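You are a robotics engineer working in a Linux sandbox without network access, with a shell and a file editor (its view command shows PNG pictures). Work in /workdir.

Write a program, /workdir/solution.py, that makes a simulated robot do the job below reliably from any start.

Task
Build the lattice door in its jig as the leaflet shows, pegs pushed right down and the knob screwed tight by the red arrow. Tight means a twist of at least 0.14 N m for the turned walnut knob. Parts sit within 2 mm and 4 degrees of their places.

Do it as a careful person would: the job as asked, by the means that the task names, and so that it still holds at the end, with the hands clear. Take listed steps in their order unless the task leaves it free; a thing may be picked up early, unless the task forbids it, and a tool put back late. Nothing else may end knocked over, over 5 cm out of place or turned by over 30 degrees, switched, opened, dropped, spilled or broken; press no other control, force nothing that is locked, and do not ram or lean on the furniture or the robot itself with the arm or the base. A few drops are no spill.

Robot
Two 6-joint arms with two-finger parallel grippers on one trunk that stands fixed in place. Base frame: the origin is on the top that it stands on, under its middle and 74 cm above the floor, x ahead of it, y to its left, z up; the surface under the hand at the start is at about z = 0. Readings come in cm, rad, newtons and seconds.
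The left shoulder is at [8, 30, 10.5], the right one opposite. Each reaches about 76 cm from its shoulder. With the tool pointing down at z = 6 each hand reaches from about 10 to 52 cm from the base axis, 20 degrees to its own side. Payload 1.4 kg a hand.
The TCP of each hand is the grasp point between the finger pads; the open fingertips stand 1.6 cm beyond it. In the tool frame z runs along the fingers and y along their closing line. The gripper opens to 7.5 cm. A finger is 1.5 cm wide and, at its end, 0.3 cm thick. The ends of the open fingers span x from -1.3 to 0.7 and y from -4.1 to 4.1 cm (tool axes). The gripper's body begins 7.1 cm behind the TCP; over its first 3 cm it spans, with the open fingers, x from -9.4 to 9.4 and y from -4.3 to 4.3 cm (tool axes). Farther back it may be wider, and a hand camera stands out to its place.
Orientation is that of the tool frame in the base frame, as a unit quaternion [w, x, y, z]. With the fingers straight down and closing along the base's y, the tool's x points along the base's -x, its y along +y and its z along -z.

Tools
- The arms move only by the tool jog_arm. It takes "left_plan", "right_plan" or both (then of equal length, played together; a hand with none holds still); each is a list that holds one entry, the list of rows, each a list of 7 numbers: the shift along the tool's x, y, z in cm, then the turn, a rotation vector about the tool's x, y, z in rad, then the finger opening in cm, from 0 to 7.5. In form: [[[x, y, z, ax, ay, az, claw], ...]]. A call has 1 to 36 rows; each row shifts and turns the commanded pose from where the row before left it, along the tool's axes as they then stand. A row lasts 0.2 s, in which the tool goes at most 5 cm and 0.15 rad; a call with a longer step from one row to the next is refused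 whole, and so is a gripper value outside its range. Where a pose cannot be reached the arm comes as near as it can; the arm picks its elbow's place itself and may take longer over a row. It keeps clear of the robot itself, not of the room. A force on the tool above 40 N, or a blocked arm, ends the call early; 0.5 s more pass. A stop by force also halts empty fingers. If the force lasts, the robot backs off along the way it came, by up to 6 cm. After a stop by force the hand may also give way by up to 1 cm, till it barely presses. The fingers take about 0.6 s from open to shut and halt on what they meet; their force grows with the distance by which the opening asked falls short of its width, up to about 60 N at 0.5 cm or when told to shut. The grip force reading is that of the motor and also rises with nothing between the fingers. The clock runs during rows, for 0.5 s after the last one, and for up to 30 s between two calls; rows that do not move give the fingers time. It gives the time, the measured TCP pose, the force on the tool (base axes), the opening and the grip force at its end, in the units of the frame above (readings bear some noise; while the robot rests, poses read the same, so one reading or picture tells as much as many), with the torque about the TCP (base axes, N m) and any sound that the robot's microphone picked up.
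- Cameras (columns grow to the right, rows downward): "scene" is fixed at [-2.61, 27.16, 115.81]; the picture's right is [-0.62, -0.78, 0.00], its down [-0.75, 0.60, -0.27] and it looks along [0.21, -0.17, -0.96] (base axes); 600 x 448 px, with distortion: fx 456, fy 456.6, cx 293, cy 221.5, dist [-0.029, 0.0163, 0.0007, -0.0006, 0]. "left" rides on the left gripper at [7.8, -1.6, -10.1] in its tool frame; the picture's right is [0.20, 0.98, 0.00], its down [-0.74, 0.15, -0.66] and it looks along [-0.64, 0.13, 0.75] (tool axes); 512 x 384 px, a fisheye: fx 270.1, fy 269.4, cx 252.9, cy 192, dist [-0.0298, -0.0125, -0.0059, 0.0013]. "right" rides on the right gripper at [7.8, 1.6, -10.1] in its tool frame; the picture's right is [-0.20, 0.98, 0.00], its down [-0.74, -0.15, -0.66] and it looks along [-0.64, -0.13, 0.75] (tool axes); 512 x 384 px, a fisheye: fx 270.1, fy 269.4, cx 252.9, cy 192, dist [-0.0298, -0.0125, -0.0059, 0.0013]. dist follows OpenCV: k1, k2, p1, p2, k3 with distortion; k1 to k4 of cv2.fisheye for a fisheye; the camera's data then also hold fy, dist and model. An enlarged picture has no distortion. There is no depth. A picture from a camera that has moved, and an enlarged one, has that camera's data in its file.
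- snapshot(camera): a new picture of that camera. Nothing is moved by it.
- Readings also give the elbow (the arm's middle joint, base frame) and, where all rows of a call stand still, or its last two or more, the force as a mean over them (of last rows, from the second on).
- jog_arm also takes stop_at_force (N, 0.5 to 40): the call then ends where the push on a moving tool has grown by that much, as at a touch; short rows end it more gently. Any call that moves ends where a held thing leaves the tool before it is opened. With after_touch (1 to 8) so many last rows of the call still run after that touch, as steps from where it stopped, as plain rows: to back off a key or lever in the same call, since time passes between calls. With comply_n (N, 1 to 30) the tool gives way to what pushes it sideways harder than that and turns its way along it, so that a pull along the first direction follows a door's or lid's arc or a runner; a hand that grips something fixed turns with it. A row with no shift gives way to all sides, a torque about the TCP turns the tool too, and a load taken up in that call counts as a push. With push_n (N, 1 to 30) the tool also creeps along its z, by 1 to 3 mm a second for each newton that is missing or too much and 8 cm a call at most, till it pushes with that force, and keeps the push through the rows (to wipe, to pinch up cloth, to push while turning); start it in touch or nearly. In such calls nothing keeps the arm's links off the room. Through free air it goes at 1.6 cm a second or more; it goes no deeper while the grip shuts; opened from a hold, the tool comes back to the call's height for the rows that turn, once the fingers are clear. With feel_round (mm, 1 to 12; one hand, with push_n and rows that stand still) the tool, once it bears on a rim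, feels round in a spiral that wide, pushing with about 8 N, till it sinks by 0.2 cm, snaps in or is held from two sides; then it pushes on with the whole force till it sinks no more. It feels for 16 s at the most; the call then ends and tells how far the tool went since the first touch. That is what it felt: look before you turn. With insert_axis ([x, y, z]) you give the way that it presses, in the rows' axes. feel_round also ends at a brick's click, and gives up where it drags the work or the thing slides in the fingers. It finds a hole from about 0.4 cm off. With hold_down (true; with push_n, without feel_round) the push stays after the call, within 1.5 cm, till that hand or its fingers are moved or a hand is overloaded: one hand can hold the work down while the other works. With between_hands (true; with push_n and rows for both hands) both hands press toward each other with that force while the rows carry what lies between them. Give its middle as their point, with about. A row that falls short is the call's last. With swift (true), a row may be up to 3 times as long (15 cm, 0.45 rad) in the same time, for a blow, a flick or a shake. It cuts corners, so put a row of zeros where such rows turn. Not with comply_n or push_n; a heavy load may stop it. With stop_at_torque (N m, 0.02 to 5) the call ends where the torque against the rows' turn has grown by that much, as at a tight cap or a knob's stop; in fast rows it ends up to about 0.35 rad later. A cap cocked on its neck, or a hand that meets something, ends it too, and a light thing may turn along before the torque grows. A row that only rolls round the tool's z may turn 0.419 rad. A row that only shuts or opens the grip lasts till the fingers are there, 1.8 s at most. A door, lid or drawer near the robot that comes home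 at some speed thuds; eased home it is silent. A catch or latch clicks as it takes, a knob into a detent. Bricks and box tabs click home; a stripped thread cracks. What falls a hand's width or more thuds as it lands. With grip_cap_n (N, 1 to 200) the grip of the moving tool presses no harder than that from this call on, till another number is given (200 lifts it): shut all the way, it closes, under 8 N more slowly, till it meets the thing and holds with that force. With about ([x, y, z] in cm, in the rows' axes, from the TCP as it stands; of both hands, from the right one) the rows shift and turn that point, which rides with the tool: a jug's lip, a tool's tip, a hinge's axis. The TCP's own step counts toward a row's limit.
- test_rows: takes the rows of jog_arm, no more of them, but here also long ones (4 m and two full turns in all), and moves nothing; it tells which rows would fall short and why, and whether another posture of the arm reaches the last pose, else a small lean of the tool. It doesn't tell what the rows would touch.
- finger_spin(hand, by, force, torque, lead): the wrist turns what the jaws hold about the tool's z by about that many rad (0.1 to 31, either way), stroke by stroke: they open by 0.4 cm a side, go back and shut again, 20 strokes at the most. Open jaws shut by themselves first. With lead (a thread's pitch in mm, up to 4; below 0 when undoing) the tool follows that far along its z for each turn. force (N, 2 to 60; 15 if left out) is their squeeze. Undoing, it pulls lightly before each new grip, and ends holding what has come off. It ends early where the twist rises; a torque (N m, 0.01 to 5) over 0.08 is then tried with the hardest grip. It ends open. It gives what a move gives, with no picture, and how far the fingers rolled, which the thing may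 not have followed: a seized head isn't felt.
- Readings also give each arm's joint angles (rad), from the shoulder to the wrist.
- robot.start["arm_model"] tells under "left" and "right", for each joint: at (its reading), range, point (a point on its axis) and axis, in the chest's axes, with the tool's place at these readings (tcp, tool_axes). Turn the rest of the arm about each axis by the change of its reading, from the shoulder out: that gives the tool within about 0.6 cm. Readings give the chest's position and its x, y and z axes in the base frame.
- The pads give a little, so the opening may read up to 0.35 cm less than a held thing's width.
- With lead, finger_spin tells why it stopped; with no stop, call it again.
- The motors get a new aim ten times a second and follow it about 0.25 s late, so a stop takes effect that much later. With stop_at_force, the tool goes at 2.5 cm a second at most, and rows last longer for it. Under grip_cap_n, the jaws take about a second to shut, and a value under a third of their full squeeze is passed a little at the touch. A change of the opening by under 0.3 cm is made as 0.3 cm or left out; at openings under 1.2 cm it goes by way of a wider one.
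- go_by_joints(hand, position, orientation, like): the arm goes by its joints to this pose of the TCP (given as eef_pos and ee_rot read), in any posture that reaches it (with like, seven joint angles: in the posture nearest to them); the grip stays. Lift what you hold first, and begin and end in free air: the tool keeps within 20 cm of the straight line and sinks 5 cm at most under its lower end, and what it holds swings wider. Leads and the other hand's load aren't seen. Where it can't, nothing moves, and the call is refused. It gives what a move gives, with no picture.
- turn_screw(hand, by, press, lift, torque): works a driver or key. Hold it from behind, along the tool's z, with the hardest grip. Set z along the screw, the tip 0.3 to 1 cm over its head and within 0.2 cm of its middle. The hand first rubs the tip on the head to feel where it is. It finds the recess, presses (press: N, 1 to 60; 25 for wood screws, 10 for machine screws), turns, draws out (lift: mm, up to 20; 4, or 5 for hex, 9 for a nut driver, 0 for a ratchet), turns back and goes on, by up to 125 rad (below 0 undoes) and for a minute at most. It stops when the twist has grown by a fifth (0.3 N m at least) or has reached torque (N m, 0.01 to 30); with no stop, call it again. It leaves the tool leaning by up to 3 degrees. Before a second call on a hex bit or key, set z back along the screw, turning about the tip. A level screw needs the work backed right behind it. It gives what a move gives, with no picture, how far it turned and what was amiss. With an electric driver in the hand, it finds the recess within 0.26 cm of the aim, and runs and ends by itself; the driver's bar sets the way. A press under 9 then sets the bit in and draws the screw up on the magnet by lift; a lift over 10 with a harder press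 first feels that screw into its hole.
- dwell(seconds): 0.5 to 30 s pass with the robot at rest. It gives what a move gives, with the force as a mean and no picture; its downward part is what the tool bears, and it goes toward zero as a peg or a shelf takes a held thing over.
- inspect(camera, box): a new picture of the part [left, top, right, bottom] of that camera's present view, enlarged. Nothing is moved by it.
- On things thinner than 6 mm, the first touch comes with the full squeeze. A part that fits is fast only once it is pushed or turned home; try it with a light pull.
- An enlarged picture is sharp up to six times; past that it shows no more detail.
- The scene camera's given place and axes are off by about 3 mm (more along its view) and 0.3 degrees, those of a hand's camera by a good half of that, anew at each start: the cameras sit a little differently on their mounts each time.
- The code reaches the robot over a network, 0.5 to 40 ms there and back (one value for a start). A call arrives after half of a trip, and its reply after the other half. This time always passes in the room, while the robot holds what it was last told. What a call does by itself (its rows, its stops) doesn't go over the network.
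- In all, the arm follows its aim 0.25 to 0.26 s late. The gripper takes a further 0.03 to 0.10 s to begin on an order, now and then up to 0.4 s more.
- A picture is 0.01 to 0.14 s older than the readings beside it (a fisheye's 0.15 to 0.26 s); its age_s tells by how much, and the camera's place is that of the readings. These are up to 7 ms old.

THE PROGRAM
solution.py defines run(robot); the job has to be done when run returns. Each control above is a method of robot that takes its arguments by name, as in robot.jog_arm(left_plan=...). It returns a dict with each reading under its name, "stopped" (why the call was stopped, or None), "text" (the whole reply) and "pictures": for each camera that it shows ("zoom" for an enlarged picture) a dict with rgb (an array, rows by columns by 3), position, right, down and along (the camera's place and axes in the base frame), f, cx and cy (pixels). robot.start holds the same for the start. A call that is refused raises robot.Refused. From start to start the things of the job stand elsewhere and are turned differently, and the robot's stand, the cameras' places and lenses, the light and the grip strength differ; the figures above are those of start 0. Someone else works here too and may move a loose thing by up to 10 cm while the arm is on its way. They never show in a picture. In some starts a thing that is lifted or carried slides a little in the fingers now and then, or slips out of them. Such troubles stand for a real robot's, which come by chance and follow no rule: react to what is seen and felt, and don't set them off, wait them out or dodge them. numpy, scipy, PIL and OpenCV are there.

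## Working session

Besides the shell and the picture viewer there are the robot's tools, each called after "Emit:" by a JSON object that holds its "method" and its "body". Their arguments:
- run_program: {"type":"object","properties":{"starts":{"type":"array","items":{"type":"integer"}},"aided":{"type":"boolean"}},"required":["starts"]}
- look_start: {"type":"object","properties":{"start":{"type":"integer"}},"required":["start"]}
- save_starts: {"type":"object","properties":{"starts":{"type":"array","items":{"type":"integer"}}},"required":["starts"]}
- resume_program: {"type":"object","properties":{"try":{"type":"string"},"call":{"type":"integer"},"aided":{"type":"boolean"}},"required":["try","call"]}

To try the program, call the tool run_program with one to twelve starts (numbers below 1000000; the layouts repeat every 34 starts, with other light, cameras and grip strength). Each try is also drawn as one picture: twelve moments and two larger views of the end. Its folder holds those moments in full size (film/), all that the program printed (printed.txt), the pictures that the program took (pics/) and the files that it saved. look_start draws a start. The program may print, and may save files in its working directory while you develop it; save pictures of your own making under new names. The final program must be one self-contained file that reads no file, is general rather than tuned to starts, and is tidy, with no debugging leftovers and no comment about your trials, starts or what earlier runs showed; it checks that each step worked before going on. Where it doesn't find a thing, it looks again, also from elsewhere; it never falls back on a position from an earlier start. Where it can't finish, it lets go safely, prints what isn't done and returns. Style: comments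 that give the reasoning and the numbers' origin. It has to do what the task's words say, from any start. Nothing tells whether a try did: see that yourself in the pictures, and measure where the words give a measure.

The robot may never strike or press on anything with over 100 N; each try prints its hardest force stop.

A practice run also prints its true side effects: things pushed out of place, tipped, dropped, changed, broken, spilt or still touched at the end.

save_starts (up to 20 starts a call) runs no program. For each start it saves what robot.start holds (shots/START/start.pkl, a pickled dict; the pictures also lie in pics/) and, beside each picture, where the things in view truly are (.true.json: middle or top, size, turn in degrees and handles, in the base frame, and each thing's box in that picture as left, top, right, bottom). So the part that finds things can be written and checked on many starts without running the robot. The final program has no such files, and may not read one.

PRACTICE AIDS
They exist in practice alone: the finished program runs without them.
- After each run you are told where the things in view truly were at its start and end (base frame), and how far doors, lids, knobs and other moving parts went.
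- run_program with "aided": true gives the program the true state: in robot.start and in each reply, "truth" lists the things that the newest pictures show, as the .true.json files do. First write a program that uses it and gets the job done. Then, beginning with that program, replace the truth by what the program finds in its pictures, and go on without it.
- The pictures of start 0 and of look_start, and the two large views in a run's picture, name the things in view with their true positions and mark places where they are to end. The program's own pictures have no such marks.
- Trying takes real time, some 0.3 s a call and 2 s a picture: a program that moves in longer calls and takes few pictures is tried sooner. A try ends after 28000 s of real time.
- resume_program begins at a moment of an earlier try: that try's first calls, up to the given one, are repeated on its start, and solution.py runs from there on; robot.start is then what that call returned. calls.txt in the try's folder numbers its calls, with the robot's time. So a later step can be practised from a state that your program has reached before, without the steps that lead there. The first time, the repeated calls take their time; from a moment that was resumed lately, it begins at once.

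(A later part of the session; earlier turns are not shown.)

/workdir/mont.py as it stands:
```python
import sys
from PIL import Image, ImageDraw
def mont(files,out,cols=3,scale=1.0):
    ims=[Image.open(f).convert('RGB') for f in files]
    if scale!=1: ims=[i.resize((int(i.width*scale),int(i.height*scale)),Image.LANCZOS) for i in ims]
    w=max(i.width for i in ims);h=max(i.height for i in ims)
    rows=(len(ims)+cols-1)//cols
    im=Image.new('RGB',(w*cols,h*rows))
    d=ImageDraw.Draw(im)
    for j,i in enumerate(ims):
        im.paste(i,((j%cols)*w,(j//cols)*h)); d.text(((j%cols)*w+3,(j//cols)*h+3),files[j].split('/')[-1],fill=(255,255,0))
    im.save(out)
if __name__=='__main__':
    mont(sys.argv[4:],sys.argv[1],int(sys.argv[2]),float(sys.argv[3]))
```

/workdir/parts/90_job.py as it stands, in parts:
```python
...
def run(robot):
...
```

View /workdir/tmp/m.png

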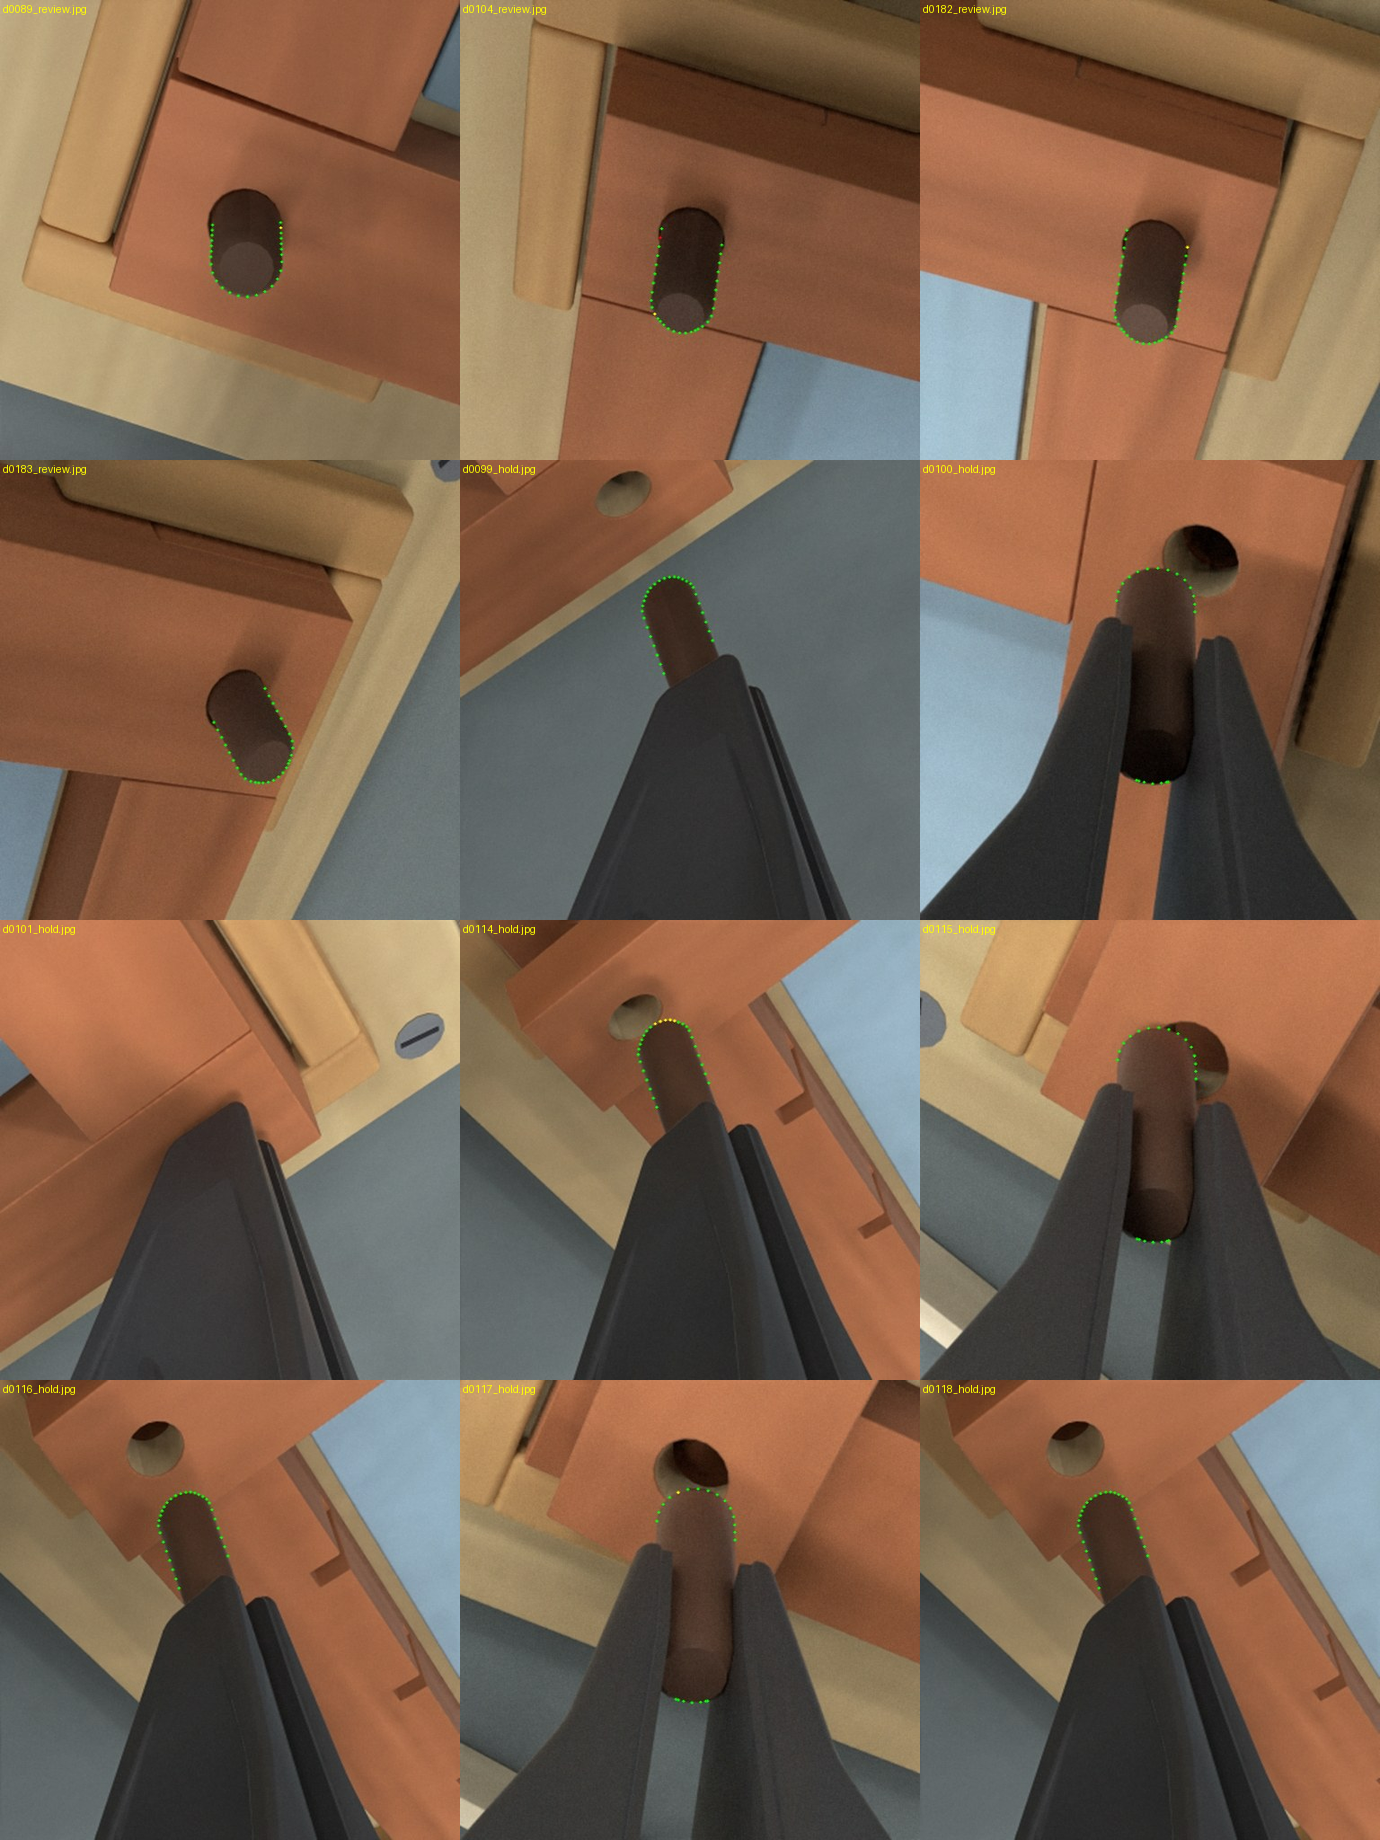

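```bash
cd /workdir && awk '$1>=484 && $1<=610' runs/045_start34/log.txt | cut -c1-170; R=runs/045_start34; python3 mont.py tmp/m.png 4 0.8 $R/d0078_review.jpg $R/d008[2-8]_hold.jpg
```

```text
 484 CARRY rail left cost 0.1 +z [29.131 51.025  0.8  ] None  spare 2.0  
 488   sight 0.82 433 [ 0.025 -0.044  0.004 -0.181  0.084  0.089] arm [ 0.001 -0.004 -0.022] ends (np.True_, array([0.67, 0.84]), array([ 38, 194]))
 490   sight 0.80 455 [ 0.016 -0.015 -0.     0.019  0.025 -0.004] arm [ 0.016 -0.013  0.001] ends (np.True_, array([0.65, 0.82]), array([ 43, 222]))
 491   grasp miss [ 0.009 -0.032  0.078  0.185  0.266 -0.103] sag [-0.06   0.076 -0.016] 0.0
 491   width 2.5 2.6 60.0
 493   hold 0.75 177 [-0.005 -0.01  -0.048 -0.373  0.018  0.143] sd [0.004 0.005 0.021 0.245 0.196 0.044]
 496   watched True
 496   attempt 0 [1 1 1] [0. 0. 0. 0. 0. 0.]
 499   align 0.65 529 [-0.067 -0.018  0.049] [0.007 0.009 0.009 0.075 0.064 0.025]
 501   side 0.62 793 [-0.057 -0.014  0.26 ] eye [0.38  0.793 0.477]
 501   hold 0.66 247 [-0.006 -0.001  0.038 -0.089  0.079  0.107] sd [0.005 0.011 0.008 0.157 0.07  0.117]
 501   hold 0.62 424 [-0.005  0.009  0.004  0.231 -0.006  0.004] sd [0.003 0.004 0.005 0.15  0.041 0.042]
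 503   align 0.69 492 [ 0.017  0.012 -0.045] [0.006 0.008 0.008 0.067 0.06  0.025]
 503   hold 0.58 174 [-0.005 -0.    -0.014 -0.328  0.046 -0.044] sd [0.004 0.005 0.015 0.266 0.129 0.047]
 504    above [-2.7 -1.2 10.3] far [-1.1 21.3] roll -0.2
 504          [-4.6 -0.2 -0.6] far [-0.7 13.1] roll 0.1
 505          [ 1.8 -0.1  0.3] far [-0.9 11.3] roll 0.2
 506          [ 2.1 -0.2  0.2] far [-0.4 -0.2] roll 0.2
 507          [1.4 3.1 0.4] far [3.2 0.4] roll 1.0
 508          [ 0.6  0.7 -0.4] far [0.6 0. ] roll 0.3
 510   align 0.58 325 [-0.015  0.049 -0.021] [0.004 0.009 0.014 0.101 0.075 0.031]
 511   side 0.62 685 [-0.025  0.038 -0.009] eye [0.36  0.757 0.545]
 512   hold 0.60 155 [-0.01  -0.    -0.028 -0.023  0.181 -0.036] sd [0.008 0.011 0.013 0.183 0.108 0.156]
 512   hold 0.58 328 [ 0.006 -0.002 -0.003 -0.521 -0.069  0.009] sd [0.003 0.005 0.01  0.259 0.066 0.047]
 512    seen  [ 0.8  0.5 -0.4] far [0.3 0.4] roll 0.1
 512          [-0.1  0.4  0.6] far [0.1 1.7] roll 0.2
 519   refit rail 0.46 394 [ 0.697 -0.762  0.126] [0.051 0.019]
 519   review 0.47 528 1 [[0.3, -0.5, 0.1], [0.2, -1.2, -0.3]]
 519   refit rail 0.48 243 [-0.3    0.425  0.16 ] [0.049 0.037]
 519 CHECKPOINT 750 peg
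 521 CARRY peg right cost 0.5 +z [ 27.978 -22.223   2.3  ] None  spare 2.0  
 523   sight 0.73 58 [0.204 0.05  0.004 0.158 0.128 2.007] arm [-0.009 -0.009 -0.041] ends True
 525   sight 0.72 58 [-0.032  0.014  0.008  0.085  0.06   0.747] arm [ 0.029  0.002 -0.009] ends True
 525   grasp miss [-0.025 -0.012 -0.035 -0.028  0.302 -0.036] sag [-0.012  0.052 -0.16 ] 0.0
 526   width 0.65 0.8 59.7
 527   hold 0.73 21 [ 0.006  0.006 -0.006 -0.223 -0.061 -0.004] sd [0.052 0.015 0.071 0.324 0.395 0.685]
 530   watched True
 530   attempt 0 [ 1 -1  1] [0. 0. 0. 0. 0. 0.]
 532   align 0.58 613 [-0.026 -0.198 -0.107] [0.009 0.01  0.013 0.08  0.061 0.039]
 534   side 0.55 1117 [0.027 0.005 0.097] eye [-0.2    0.503  0.841]
 534   hold 0.79 18 [-0.071  0.     0.027 -0.002 -0.037  0.002] sd [0.037 0.012 0.028 0.205 1.033 0.206]
 534   hold 0.77 38 [-0.006 -0.006  0.002  0.04   0.099 -0.003] sd [0.007 0.012 0.009 0.309 0.135 0.683]
 537   align 0.59 715 [-0.094 -0.066 -0.042] [0.009 0.007 0.014 0.056 0.05  0.03 ]
 537   hold 0.68 20 [ 0.001  0.005 -0.007  0.094  0.041 -0.008] sd [0.018 0.014 0.025 0.355 0.146 0.685]
 537    above [ 0.1 -3.7 22.3] far [-3.7 22.3] roll 17.4
 537          [ 0.4 -3.2 14.7] far [-3.2 14.7] roll 17.5
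 538          [ 0.3  0.2 12.1] far [ 0.2 12.1] roll 17.1
 539          [-0.6  2.2 11.3] far [ 2.2 11.3] roll -0.1
 540          [-0.5 -1.3  6.4] far [-1.3  6.4] roll 0.1
 542          [ 0.  -0.9  0.9] far [-0.9  0.9] roll 0.1
 544   align 0.48 473 [-0.052 -0.021 -0.075] [0.007 0.004 0.013 0.073 0.067 0.04 ]
 545   side 0.53 1025 [-0.045  0.006  0.003] eye [-0.175  0.447  0.877]
 545   hold 0.00 0 [ 0. -0. -0.  0. -0.  0.] sd False
 545   hold 0.00 0 [ 0. -0. -0.  0. -0.  0.] sd False
 545    seen  [-0.7 -0.2 -0.2] far [-0.2 -0.2] roll -0.2
 546          [-1.  -0.6  0. ] far [-0.6  0. ] roll 0.2
 549   tamp [ 0.868 -0.018  0.638]
 555   refit rail 0.61 144 [-0.014 -0.151  0.698] [0.065 0.064]
 555   refit rail 0.66 427 [-0.277  0.132  0.186] [0.044 0.017]
 555   review 0.70 46 1 [[-0.6, -0.1, -0.1], [-0.6, -0.1, -0.1]]
 555   refit peg 0.70 19 [ 0.166 -1.025 -0.   ] [0.076 0.137]
 558 CARRY peg right cost 1.5 +z [ 41.451 -21.179   2.3  ] [15.975  0.292  1.4  ]  spare 2.0  
 559   sight 0.67 58 [-0.064  0.002 -0.092 -0.02  -0.355 -9.887] arm [ 0.001 -0.     0.067] ends True
 560   sight 0.70 58 [-0.026 -0.029 -0.034 -0.064 -0.08  -0.671] arm [-0.007 -0.029  0.029] ends True
 560   grasp miss [-0.007 -0.018  0.061  0.061  0.171  0.057] sag [ 0.002  0.024 -0.194] 0.0
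 561   width 0.65 0.8 60.1
 562   hold 0.65 20 [ 0.021  0.005  0.025 -0.212 -0.099  0.013] sd [0.053 0.015 0.074 0.32  0.427 0.687]
 564   hold 0.54 20 [-0.011 -0.039 -0.017  0.139 -0.189 -0.004] sd [0.078 0.019 0.107 0.348 0.583 1.029]
 565   set down [ 0.063  0.048  0.372  0.158 -0.022  0.006]
 571 CARRY peg left cost 0.0 +z [16.038  0.34   1.4  ] None  spare 2.0  
 573   sight 0.50 58 [ 0.077 -0.441  0.022 -0.072  0.069 -1.899] arm [-0.006  0.026 -0.031] ends True
 574   sight 0.48 58 [-0.021  0.018  0.022 -0.022  0.077 -0.443] arm [ 0.015 -0.008 -0.019] ends True
 575   grasp miss [ 0.025 -0.04  -0.02   0.081 -0.255 -0.16 ] sag [ 0.01   0.076 -0.22 ] 0.0
 575   width 0.65 0.8 59.8
 576   hold 0.40 18 [-0.028  0.023 -0.045 -0.256  0.469 -0.011] sd [0.057 0.015 0.077 0.335 0.473 0.687]
 579   watched True
 579   attempt 0 [1 1 1] [0. 0. 0. 0. 0. 0.]
 581   align 0.60 536 [-0.005  0.006 -0.034] [0.008 0.008 0.014 0.062 0.066 0.033]
 583   side 0.68 811 [-0.01   0.006 -0.011] eye [-0.178 -0.83   0.528]
 583   hold 0.89 29 [ 0.212  0.    -0.061 -0.    -0.887 -0.001] sd [0.015 0.012 0.011 0.206 0.492 0.206]
 583   hold 0.75 48 [-0.001 -0.014 -0.029  0.641  0.145 -0.016] sd [0.004 0.012 0.005 0.358 0.131 0.684]
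 585   align 0.56 724 [ 0.046 -0.034 -0.055] [0.008 0.006 0.014 0.048 0.057 0.03 ]
 585   hold 0.66 19 [-0.004 -0.003 -0.011 -0.224  0.078 -0.006] sd [0.017 0.011 0.025 0.318 0.144 0.687]
 586    above [-0.4 -3.  19.4] far [-3.  19.4] roll -17.1
 586          [ 0.7 -2.7 14.9] far [-2.7 14.9] roll -17.2
 587          [ 0.5  2.  12.8] far [ 2.  12.8] roll -16.9
 588          [-0.7  2.6 11.7] far [ 2.6 11.7] roll -0.0
 589          [-0.8 -0.5  6.9] far [-0.5  6.9] roll -0.1
 592          [0.4 0.2 1.3] far [0.2 1.3] roll -0.1
 595   align 0.47 458 [-0.091 -0.07   0.06 ] [0.008 0.005 0.014 0.084 0.079 0.044]
 597   side 0.58 853 [-0.049 -0.043  0.007] eye [-0.169 -0.778  0.605]
 597   hold 0.00 0 [ 0.  0.  0.  0. -0.  0.] sd False
 597   hold 0.75 5 [ 0.001 -0.004  0.    -0.019 -0.    -0.002] sd [0.022 0.014 0.028 0.683 0.172 0.687]
 597    seen  [-0.5 -0.2  2.1] far [-0.2  2.1] roll 0.6
 598          [ 0.1 -0.1  0.8] far [-0.1  0.8] roll -0.3
 600   tamp [-0.006 -0.409  0.64 ]
 608   refit studded stile 0.58 402 [-0.604 -0.103 -0.14 ] [0.059 0.026]
 608   refit rail 0.40 474 [0.042 1.614 1.11 ] [0.066 0.027]
 608   refit rail 0.57 411 [-0.526 -0.292 -0.254] [0.049 0.032]
 608   refit peg 0.66 18 [-0.053  0.03  -0.   ] [0.104 0.139]
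 608   review 0.57 69 1 [[0.0, 0.4, 0.8], [0.0, 0.5, 0.8]]
 608   refit peg 0.65 35 [0.484 0.65  0.   ] [0.072 0.134]
 608 CARRY peg right cost 1.5 +z [ 39.189 -27.073   2.32 ] [15.975  0.292  1.4  ]  spare 2.0  
```

View /workdir/tmp/m.png

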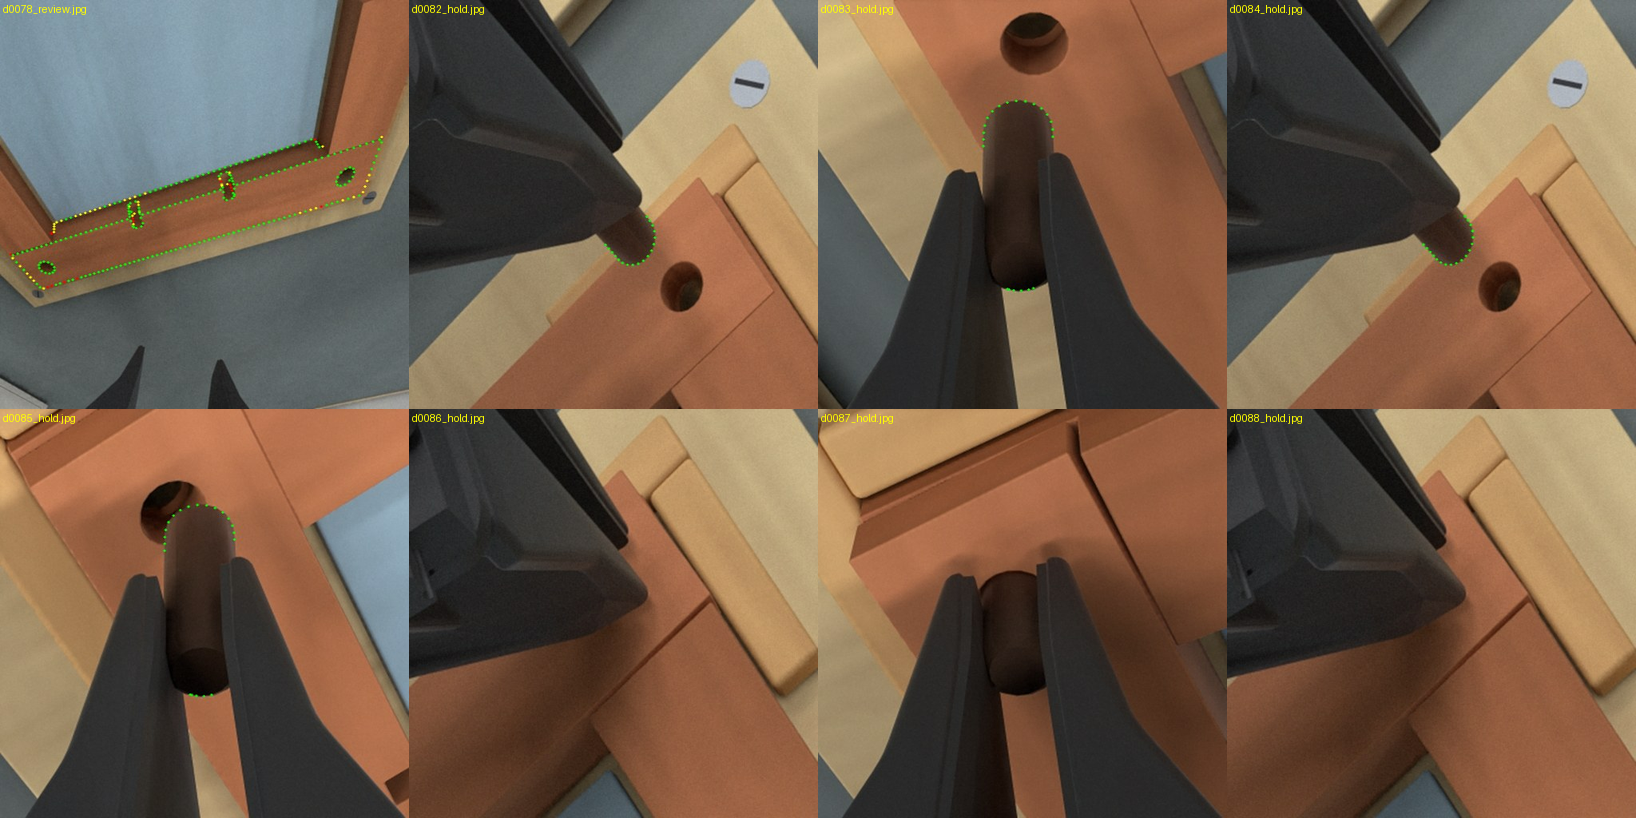

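```bash
cd /workdir && R=runs/045_start34; grep -nE "CHECKPOINT" $R/log.txt; sed -n 1,3p $R/calls.txt | cut -c1-200; ls $R/pics | sed -n 1,6p; grep -nE "^ *(9[0-9][0-9]|10[0-4][0-9])\b" $R/calls.txt | grep -E "snapshot|inspect" | cut -c1-140 | head -80
```

```text
77: 348 CHECKPOINT 299 studded stile
106: 405 CHECKPOINT 539 plain stile
136: 440 CHECKPOINT 600 rail
195: 519 CHECKPOINT 750 peg
2152:2606 CHECKPOINT 4386 long bar
2222:2683 CHECKPOINT 4518 short bar
2337:2931 CHECKPOINT 5289 brace
2503:3174 CHECKPOINT 6032 knob
1 0.1 s test_rows
2 2.4 s jog_arm
3 2.4 s test_rows
000_left.json
000_left.png
000_right.json
000_right.png
000_scene.json
000_scene.png
900:900 630.0 s inspect
906:906 638.6 s inspect
907:907 638.6 s inspect
908:908 638.7 s inspect
909:909 638.7 s inspect
912:912 642.2 s inspect
913:913 642.3 s inspect
920:920 654.9 s inspect
921:921 654.9 s inspect
922:922 655.0 s inspect
923:923 655.0 s inspect
936:936 676.4 s inspect
937:937 676.4 s inspect
940:940 680.5 s inspect
941:941 680.6 s inspect
942:942 680.6 s inspect
943:943 680.6 s inspect
950:950 690.3 s inspect
952:952 692.1 s inspect
957:957 697.4 s inspect
960:960 700.5 s inspect
978:978 715.7 s inspect
980:980 717.3 s inspect
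986:986 723.5 s inspect
992:992 732.0 s inspect
993:993 732.0 s inspect
994:994 732.0 s inspect
995:995 732.1 s inspect
998:998 735.6 s inspect
999:999 735.7 s inspect
1011:1011 754.5 s inspect
1012:1012 754.5 s inspect
1013:1013 754.5 s inspect
1014:1014 754.6 s inspect
1017:1017 758.1 s inspect
1018:1018 758.1 s inspect
1030:1030 777.0 s inspect
1031:1031 777.0 s inspect
1032:1032 777.0 s inspect
1033:1033 777.1 s inspect
1036:1036 780.6 s inspect
1037:1037 780.6 s inspect
1049:1049 799.6 s inspect
```

```bash
cd /workdir && R=runs/045_start34; ls $R/pics | grep png | awk -F_ '{print $1+0, $0}' | sort -n | awk '$1>=1 {print $2}' | head -400 | tr '\n' ' ' | cut -c1-1500; echo; ls $R/pics | grep png | wc -l;  grep -cE "snapshot|inspect" $R/calls.txt
```

```text
005_zoom.png 009_zoom.png 010_zoom.png 012_zoom.png 016_zoom.png 019_zoom.png 023_zoom.png 026_zoom.png 030_zoom.png 036_zoom.png 037_zoom.png 038_zoom.png 042_zoom.png 045_zoom.png 049_zoom.png 052_zoom.png 056_zoom.png 059_zoom.png 063_zoom.png 066_zoom.png 069_zoom.png 073_zoom.png 080_zoom.png 083_zoom.png 087_zoom.png 090_zoom.png 093_zoom.png 097_zoom.png 100_zoom.png 104_zoom.png 107_zoom.png 110_zoom.png 114_zoom.png 118_zoom.png 119_zoom.png 125_zoom.png 126_zoom.png 129_zoom.png 130_zoom.png 134_zoom.png 135_zoom.png 139_zoom.png 140_zoom.png 143_zoom.png 144_zoom.png 147_zoom.png 148_zoom.png 152_zoom.png 153_zoom.png 156_zoom.png 157_zoom.png 161_zoom.png 162_zoom.png 165_zoom.png 166_zoom.png 169_zoom.png 170_zoom.png 174_zoom.png 175_zoom.png 178_zoom.png 179_zoom.png 182_zoom.png 183_zoom.png 187_zoom.png 188_zoom.png 191_zoom.png 192_zoom.png 195_zoom.png 196_zoom.png 200_zoom.png 201_zoom.png 204_zoom.png 205_zoom.png 208_zoom.png 209_zoom.png 213_zoom.png 214_zoom.png 217_zoom.png 218_zoom.png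 221_zoom.png 222_zoom.png 225_zoom.png 226_zoom.png 230_zoom.png 231_zoom.png 234_zoom.png 235_zoom.png 240_zoom.png 241_zoom.png 245_zoom.png 246_zoom.png 249_zoom.png 250_zoom.png 253_zoom.png 254_zoom.png 257_zoom.png 258_zoom.png 261_zoom.png 262_zoom.png 266_zoom.png 267_zoom.png 270_zoom.png 271_zoom.png 274_zoom.png 275_zoom.png 278_zoom.png 279_zoom.png 283_zoom.png 284_zoom.png 287_zoom.png 288_zoom.png 291_zoom.png 292_zoom.png 296_zoom.png 297_zoom.png 300_z

1412
1409
```

```bash
cd /workdir && R=runs/045_start34; sed -n 790,905p $R/calls.txt | grep inspect | tr '\n' ';'; echo; python3 mont.py tmp/m.png 4 0.8 $(for n in $(sed -n 805,912p $R/calls.txt | grep inspect | awk '{print $1}'); do ls $R/pics/${n}_zoom.png; done | head -24)
```

```text
792 560.7 s inspect;793 560.7 s inspect;800 573.3 s inspect;801 573.3 s inspect;802 573.5 s inspect;803 573.5 s inspect;816 592.1 s inspect;817 592.1 s inspect;820 594.2 s inspect;821 594.2 s inspect;822 594.2 s inspect;823 594.2 s inspect;848 597.9 s inspect;850 599.5 s inspect;855 604.8 s inspect;858 607.8 s inspect;893 623.2 s inspect;895 624.7 s inspect;900 630.0 s inspect;ls: cannot access 'runs/045_start34/pics/817_zoom.png': No such file or directory
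ls: cannot access 'runs/045_start34/pics/820_zoom.png': No such file or directory
ls: cannot access 'runs/045_start34/pics/821_zoom.png': No such file or directory
ls: cannot access 'runs/045_start34/pics/823_zoom.png': No such file or directory
ls: cannot access 'runs/045_start34/pics/848_zoom.png': No such file or directory
ls: cannot access 'runs/045_start34/pics/850_zoom.png': No such file or directory
ls: cannot access 'runs/045_start34/pics/855_zoom.png': No such file or directory
ls: cannot access 'runs/045_start34/pics/858_zoom.png': No such file or directory
ls: cannot access 'runs/045_start34/pics/895_zoom.png': No such file or directory
ls: cannot access 'runs/045_start34/pics/900_zoom.png': No such file or directory
ls: cannot access 'runs/045_start34/pics/906_zoom.png': No such file or directory
ls: cannot access 'runs/045_start34/pics/907_zoom.png': No such file or directory
ls: cannot access 'runs/045_start34/pics/908_zoom.png': No such file or directory
ls: cannot access 'runs/045_start34/pics/909_zoom.png': No such file or directory
ls: cannot access 'runs/045_start34/pics/912_zoom.png': No such file or directory
```

View /workdir/tmp/m.png

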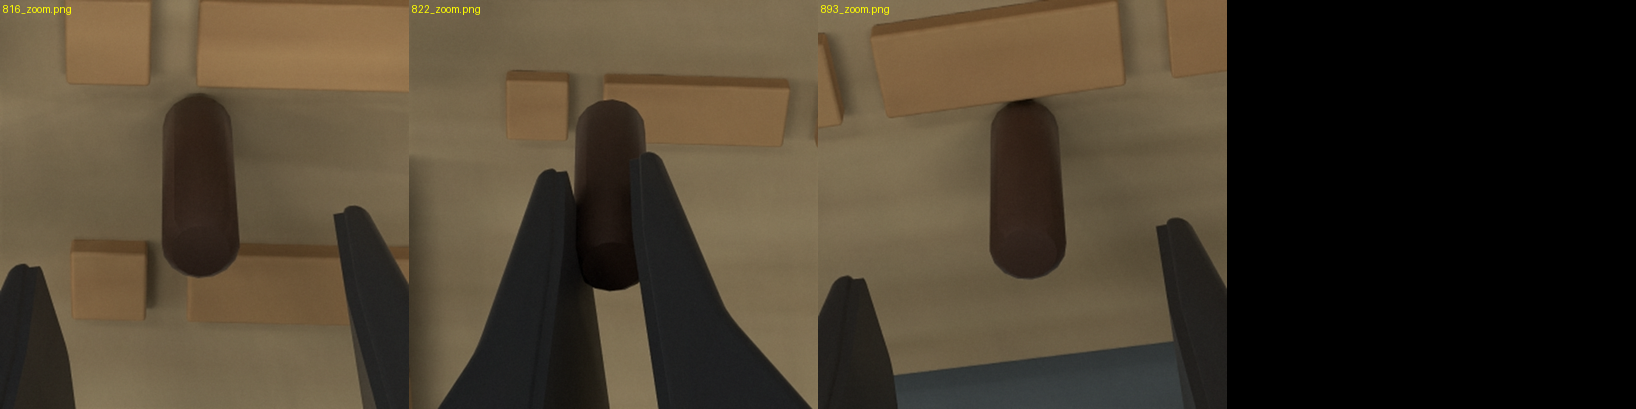

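```bash
cd /workdir && cat > src/pics.py <<'E'
import sys,glob,os,subprocess
R=sys.argv[1];a,b=float(sys.argv[2]),float(sys.argv[3]);step=int(sys.argv[4]) if len(sys.argv)>4 else 1
calls=[l.split() for l in open(R+'/calls.txt') if 'inspect' in l or 'snapshot' in l]
pics=sorted((p for p in glob.glob(R+'/pics/*.png') if not os.path.basename(p).startswith('000')),key=lambda p:int(os.path.basename(p).split('_')[0]))
sel=[(c,p) for c,p in zip(calls,pics) if a<=float(c[1])<=b][::step]
print([(c[0],c[1],os.path.basename(p)) for c,p in sel])
subprocess.run(['python3','mont.py','tmp/m.png','4','0.8']+[p for _,p in sel])
E
python3 src/pics.py runs/045_start34 654 740
```

```text
[('920', '654.9', '965_zoom.png'), ('921', '654.9', '966_zoom.png'), ('922', '655.0', '967_zoom.png'), ('923', '655.0', '968_zoom.png'), ('936', '676.4', '982_zoom.png'), ('937', '676.4', '983_zoom.png'), ('940', '680.5', '986_zoom.png'), ('941', '680.6', '987_zoom.png'), ('942', '680.6', '988_zoom.png'), ('943', '680.6', '989_zoom.png'), ('950', '690.3', '996_zoom.png'), ('952', '692.1', '998_zoom.png'), ('957', '697.4', '1003_zoom.png'), ('960', '700.5', '1006_zoom.png'), ('978', '715.7', '1025_zoom.png'), ('980', '717.3', '1027_zoom.png'), ('986', '723.5', '1033_zoom.png'), ('992', '732.0', '1039_zoom.png'), ('993', '732.0', '1040_zoom.png'), ('994', '732.0', '1041_zoom.png'), ('995', '732.1', '1042_zoom.png'), ('998', '735.6', '1045_zoom.png'), ('999', '735.7', '1046_zoom.png')]
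```

View /workdir/tmp/m.png

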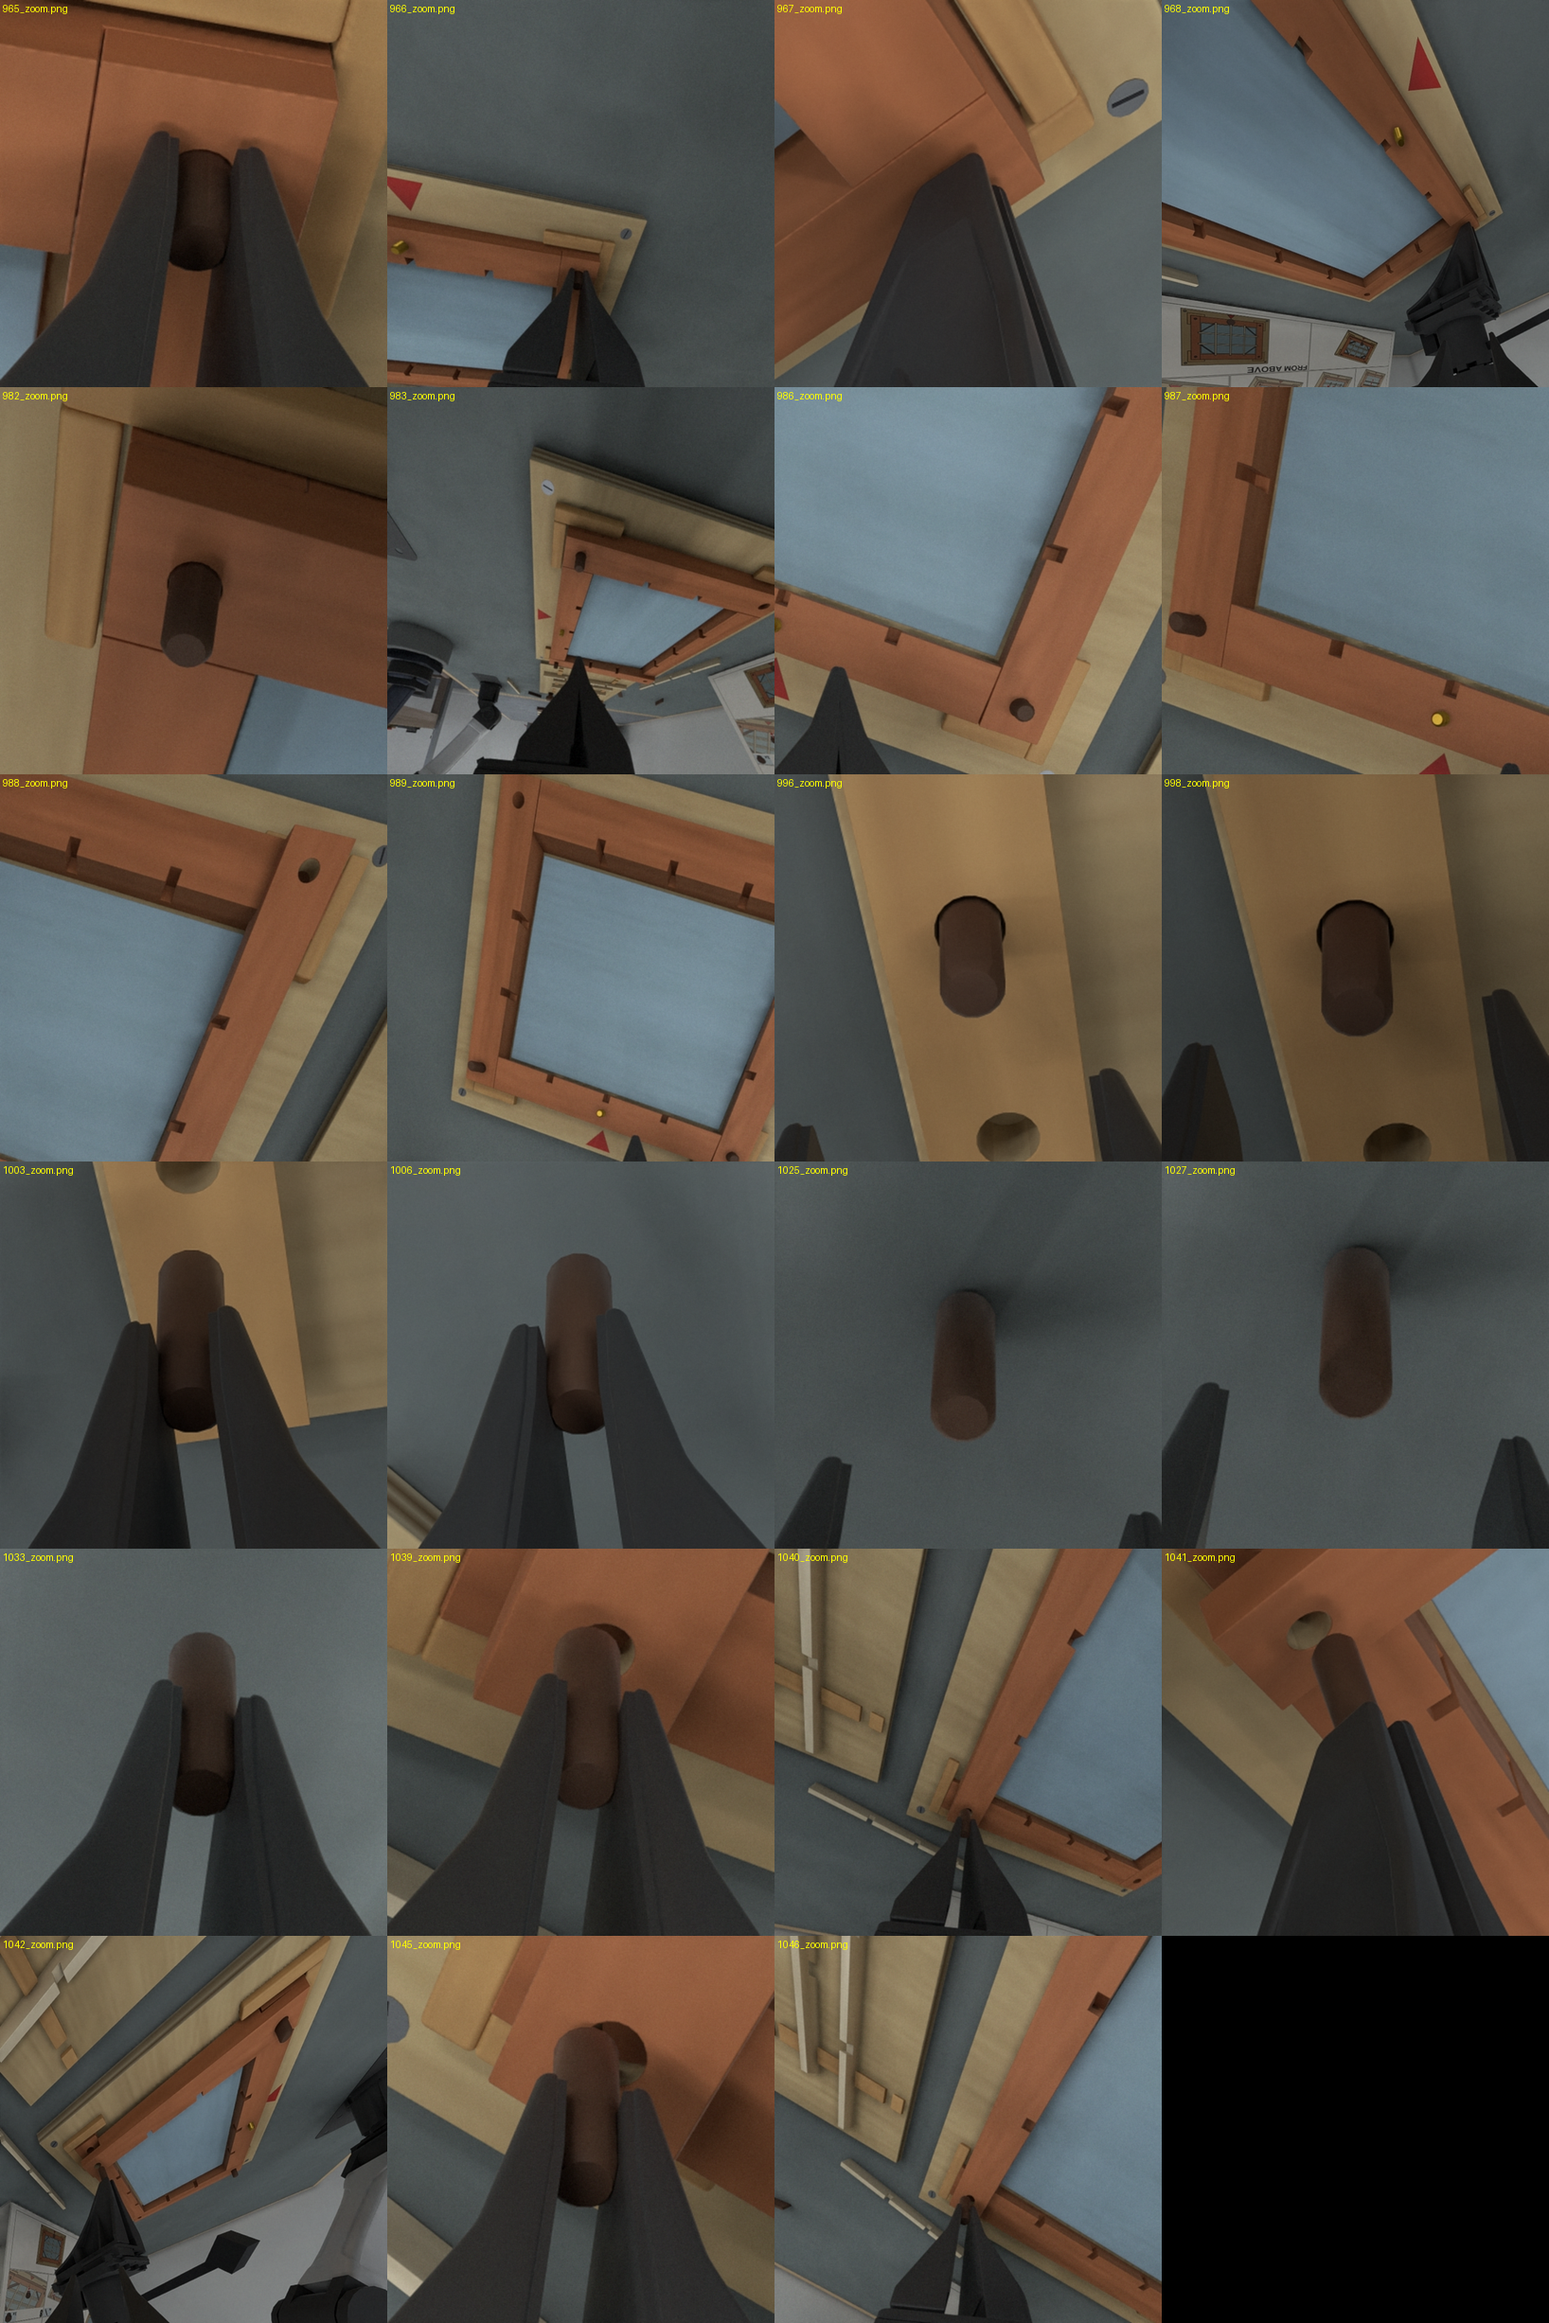

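```bash
cd /workdir && cat build.py; ls src | tr '\n' ' '; sed -n '/^class Counted/,$p' solution.py; ls -t src/*.py tmp/*.py 2>/dev/null | head -20
```

```text
import glob,sys,re
src=''.join(open(f).read() for f in sorted(glob.glob('/workdir/parts/*.py')))
args=sys.argv[1:]
if args and args[0]=='final':
    src=''.join(l for l in src.splitlines(True) if '#DBG' not in l)
else:
    src+='\n'+open('/workdir/src/dbg.py').read()
    for a in args: src+='\n'+open(a).read()
open('/workdir/solution.py','w').write(src.rstrip()+'\n')
compile(src,'solution.py','exec')
c1.py c10.py c11.py c12.py c13.py c2.py c3.py c4.py c5.py c6.py c7.py c8.py c9.py dbg.py dv.py e1.py e10.py e11.py e12.py e13.py e14.py e15.py e16.py e2.py e3.py e4.py e5.py e50.py e6.py e60.py e61.py e62.py e63.py e64.py e65.py e7.py e8.py e9.py ed.py kin0.py l1.py m1.py names.py p50.py pics.py plot.py r1.py s40.py s41.py s42.py s43.py stub.py t1.py t10.py t11.py t12.py t13.py t14.py t15.py t16.py t17.py t18.py t19.py t2.py t20.py t21.py t22.py t23.py t24.py t25.py t25b.py t25c.py t26.py t27.py t28.py t29.py t3.py t30.py t4.py t5.py t6.py t7.py t8.py t9.py xlib.py xv.py class Counted:
    def __init__(s,robot,n=0,limit=3600): watchdog(limit);s.r=robot;s.n=n;s.start=robot.start;s.Refused=robot.Refused
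    def __getattr__(s,k):
        f=getattr(s.r,k)
        def g(**a):
            s.n+=1;return f(**a)
        return g
def _ids(robot):
    o={'robot':robot,'Bench':Bench,'Arm':Arm,'Thing':Thing,'Palette':Palette}
    for i,k in enumerate(KINDS): o['k%d'%i]=k
    for i,k in enumerate(s for st in STEPS for s in st): o['s%d'%i]=k
    return o
def checkpoint(bench,tag):
    robot=bench.arms[0].robot;ids={id(v):k for k,v in _ids(robot).items()}
    class P(pickle.Pickler):
        def persistent_id(s,o): return ids.get(id(o))
    for a in bench.arms: a.reply={k:v for k,v in a.reply.items() if k!='pictures'}
    with open('cp_%d.pkl'%robot.n,'wb') as f: P(f).dump(bench)
    log('CHECKPOINT',robot.n,tag)
def restore(robot,path):
    ids=_ids(robot)
    class U(pickle.Unpickler):
        def persistent_load(s,k): return ids[k]
    if robot is not None: robot.n=int(path.split('_')[-1][:-4])
    return U(open(path,'rb')).load()
def face(t):
    up=t.pose[2,:3];k=np.abs(up).argmax();return ('+' if up[k]>0 else '-')+'xyz'[k]
def inventory(bench):
    log([sum(t.kind is k for t in bench.loose) for k in KINDS],' '.join('%s%s(%.0f,%.0f,%.1f)'%(t.kind.name[:3],face(t),*t.place) for t in bench.loose))
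NODUMP=('align','spot','mount','side')
import signal, threading, os, sys
def watchdog(seconds):
    def boom(*a): raise SystemExit('watchdog')
    try: signal.signal(signal.SIGALRM,boom);signal.alarm(seconds)
    except ValueError: pass
    t=threading.Timer(seconds+20,lambda:os._exit(3));t.daemon=True;t.start()
src/pics.py
src/p50.py
src/t25c.py
src/t25b.py
src/e65.py
src/e64.py
src/c13.py
src/e63.py
src/e62.py
src/t28.py
src/e61.py
src/t30.py
src/t29.py
src/e60.py
src/s43.py
src/s42.py
src/dbg.py
src/e50.py
src/s41.py
src/s40.py
```

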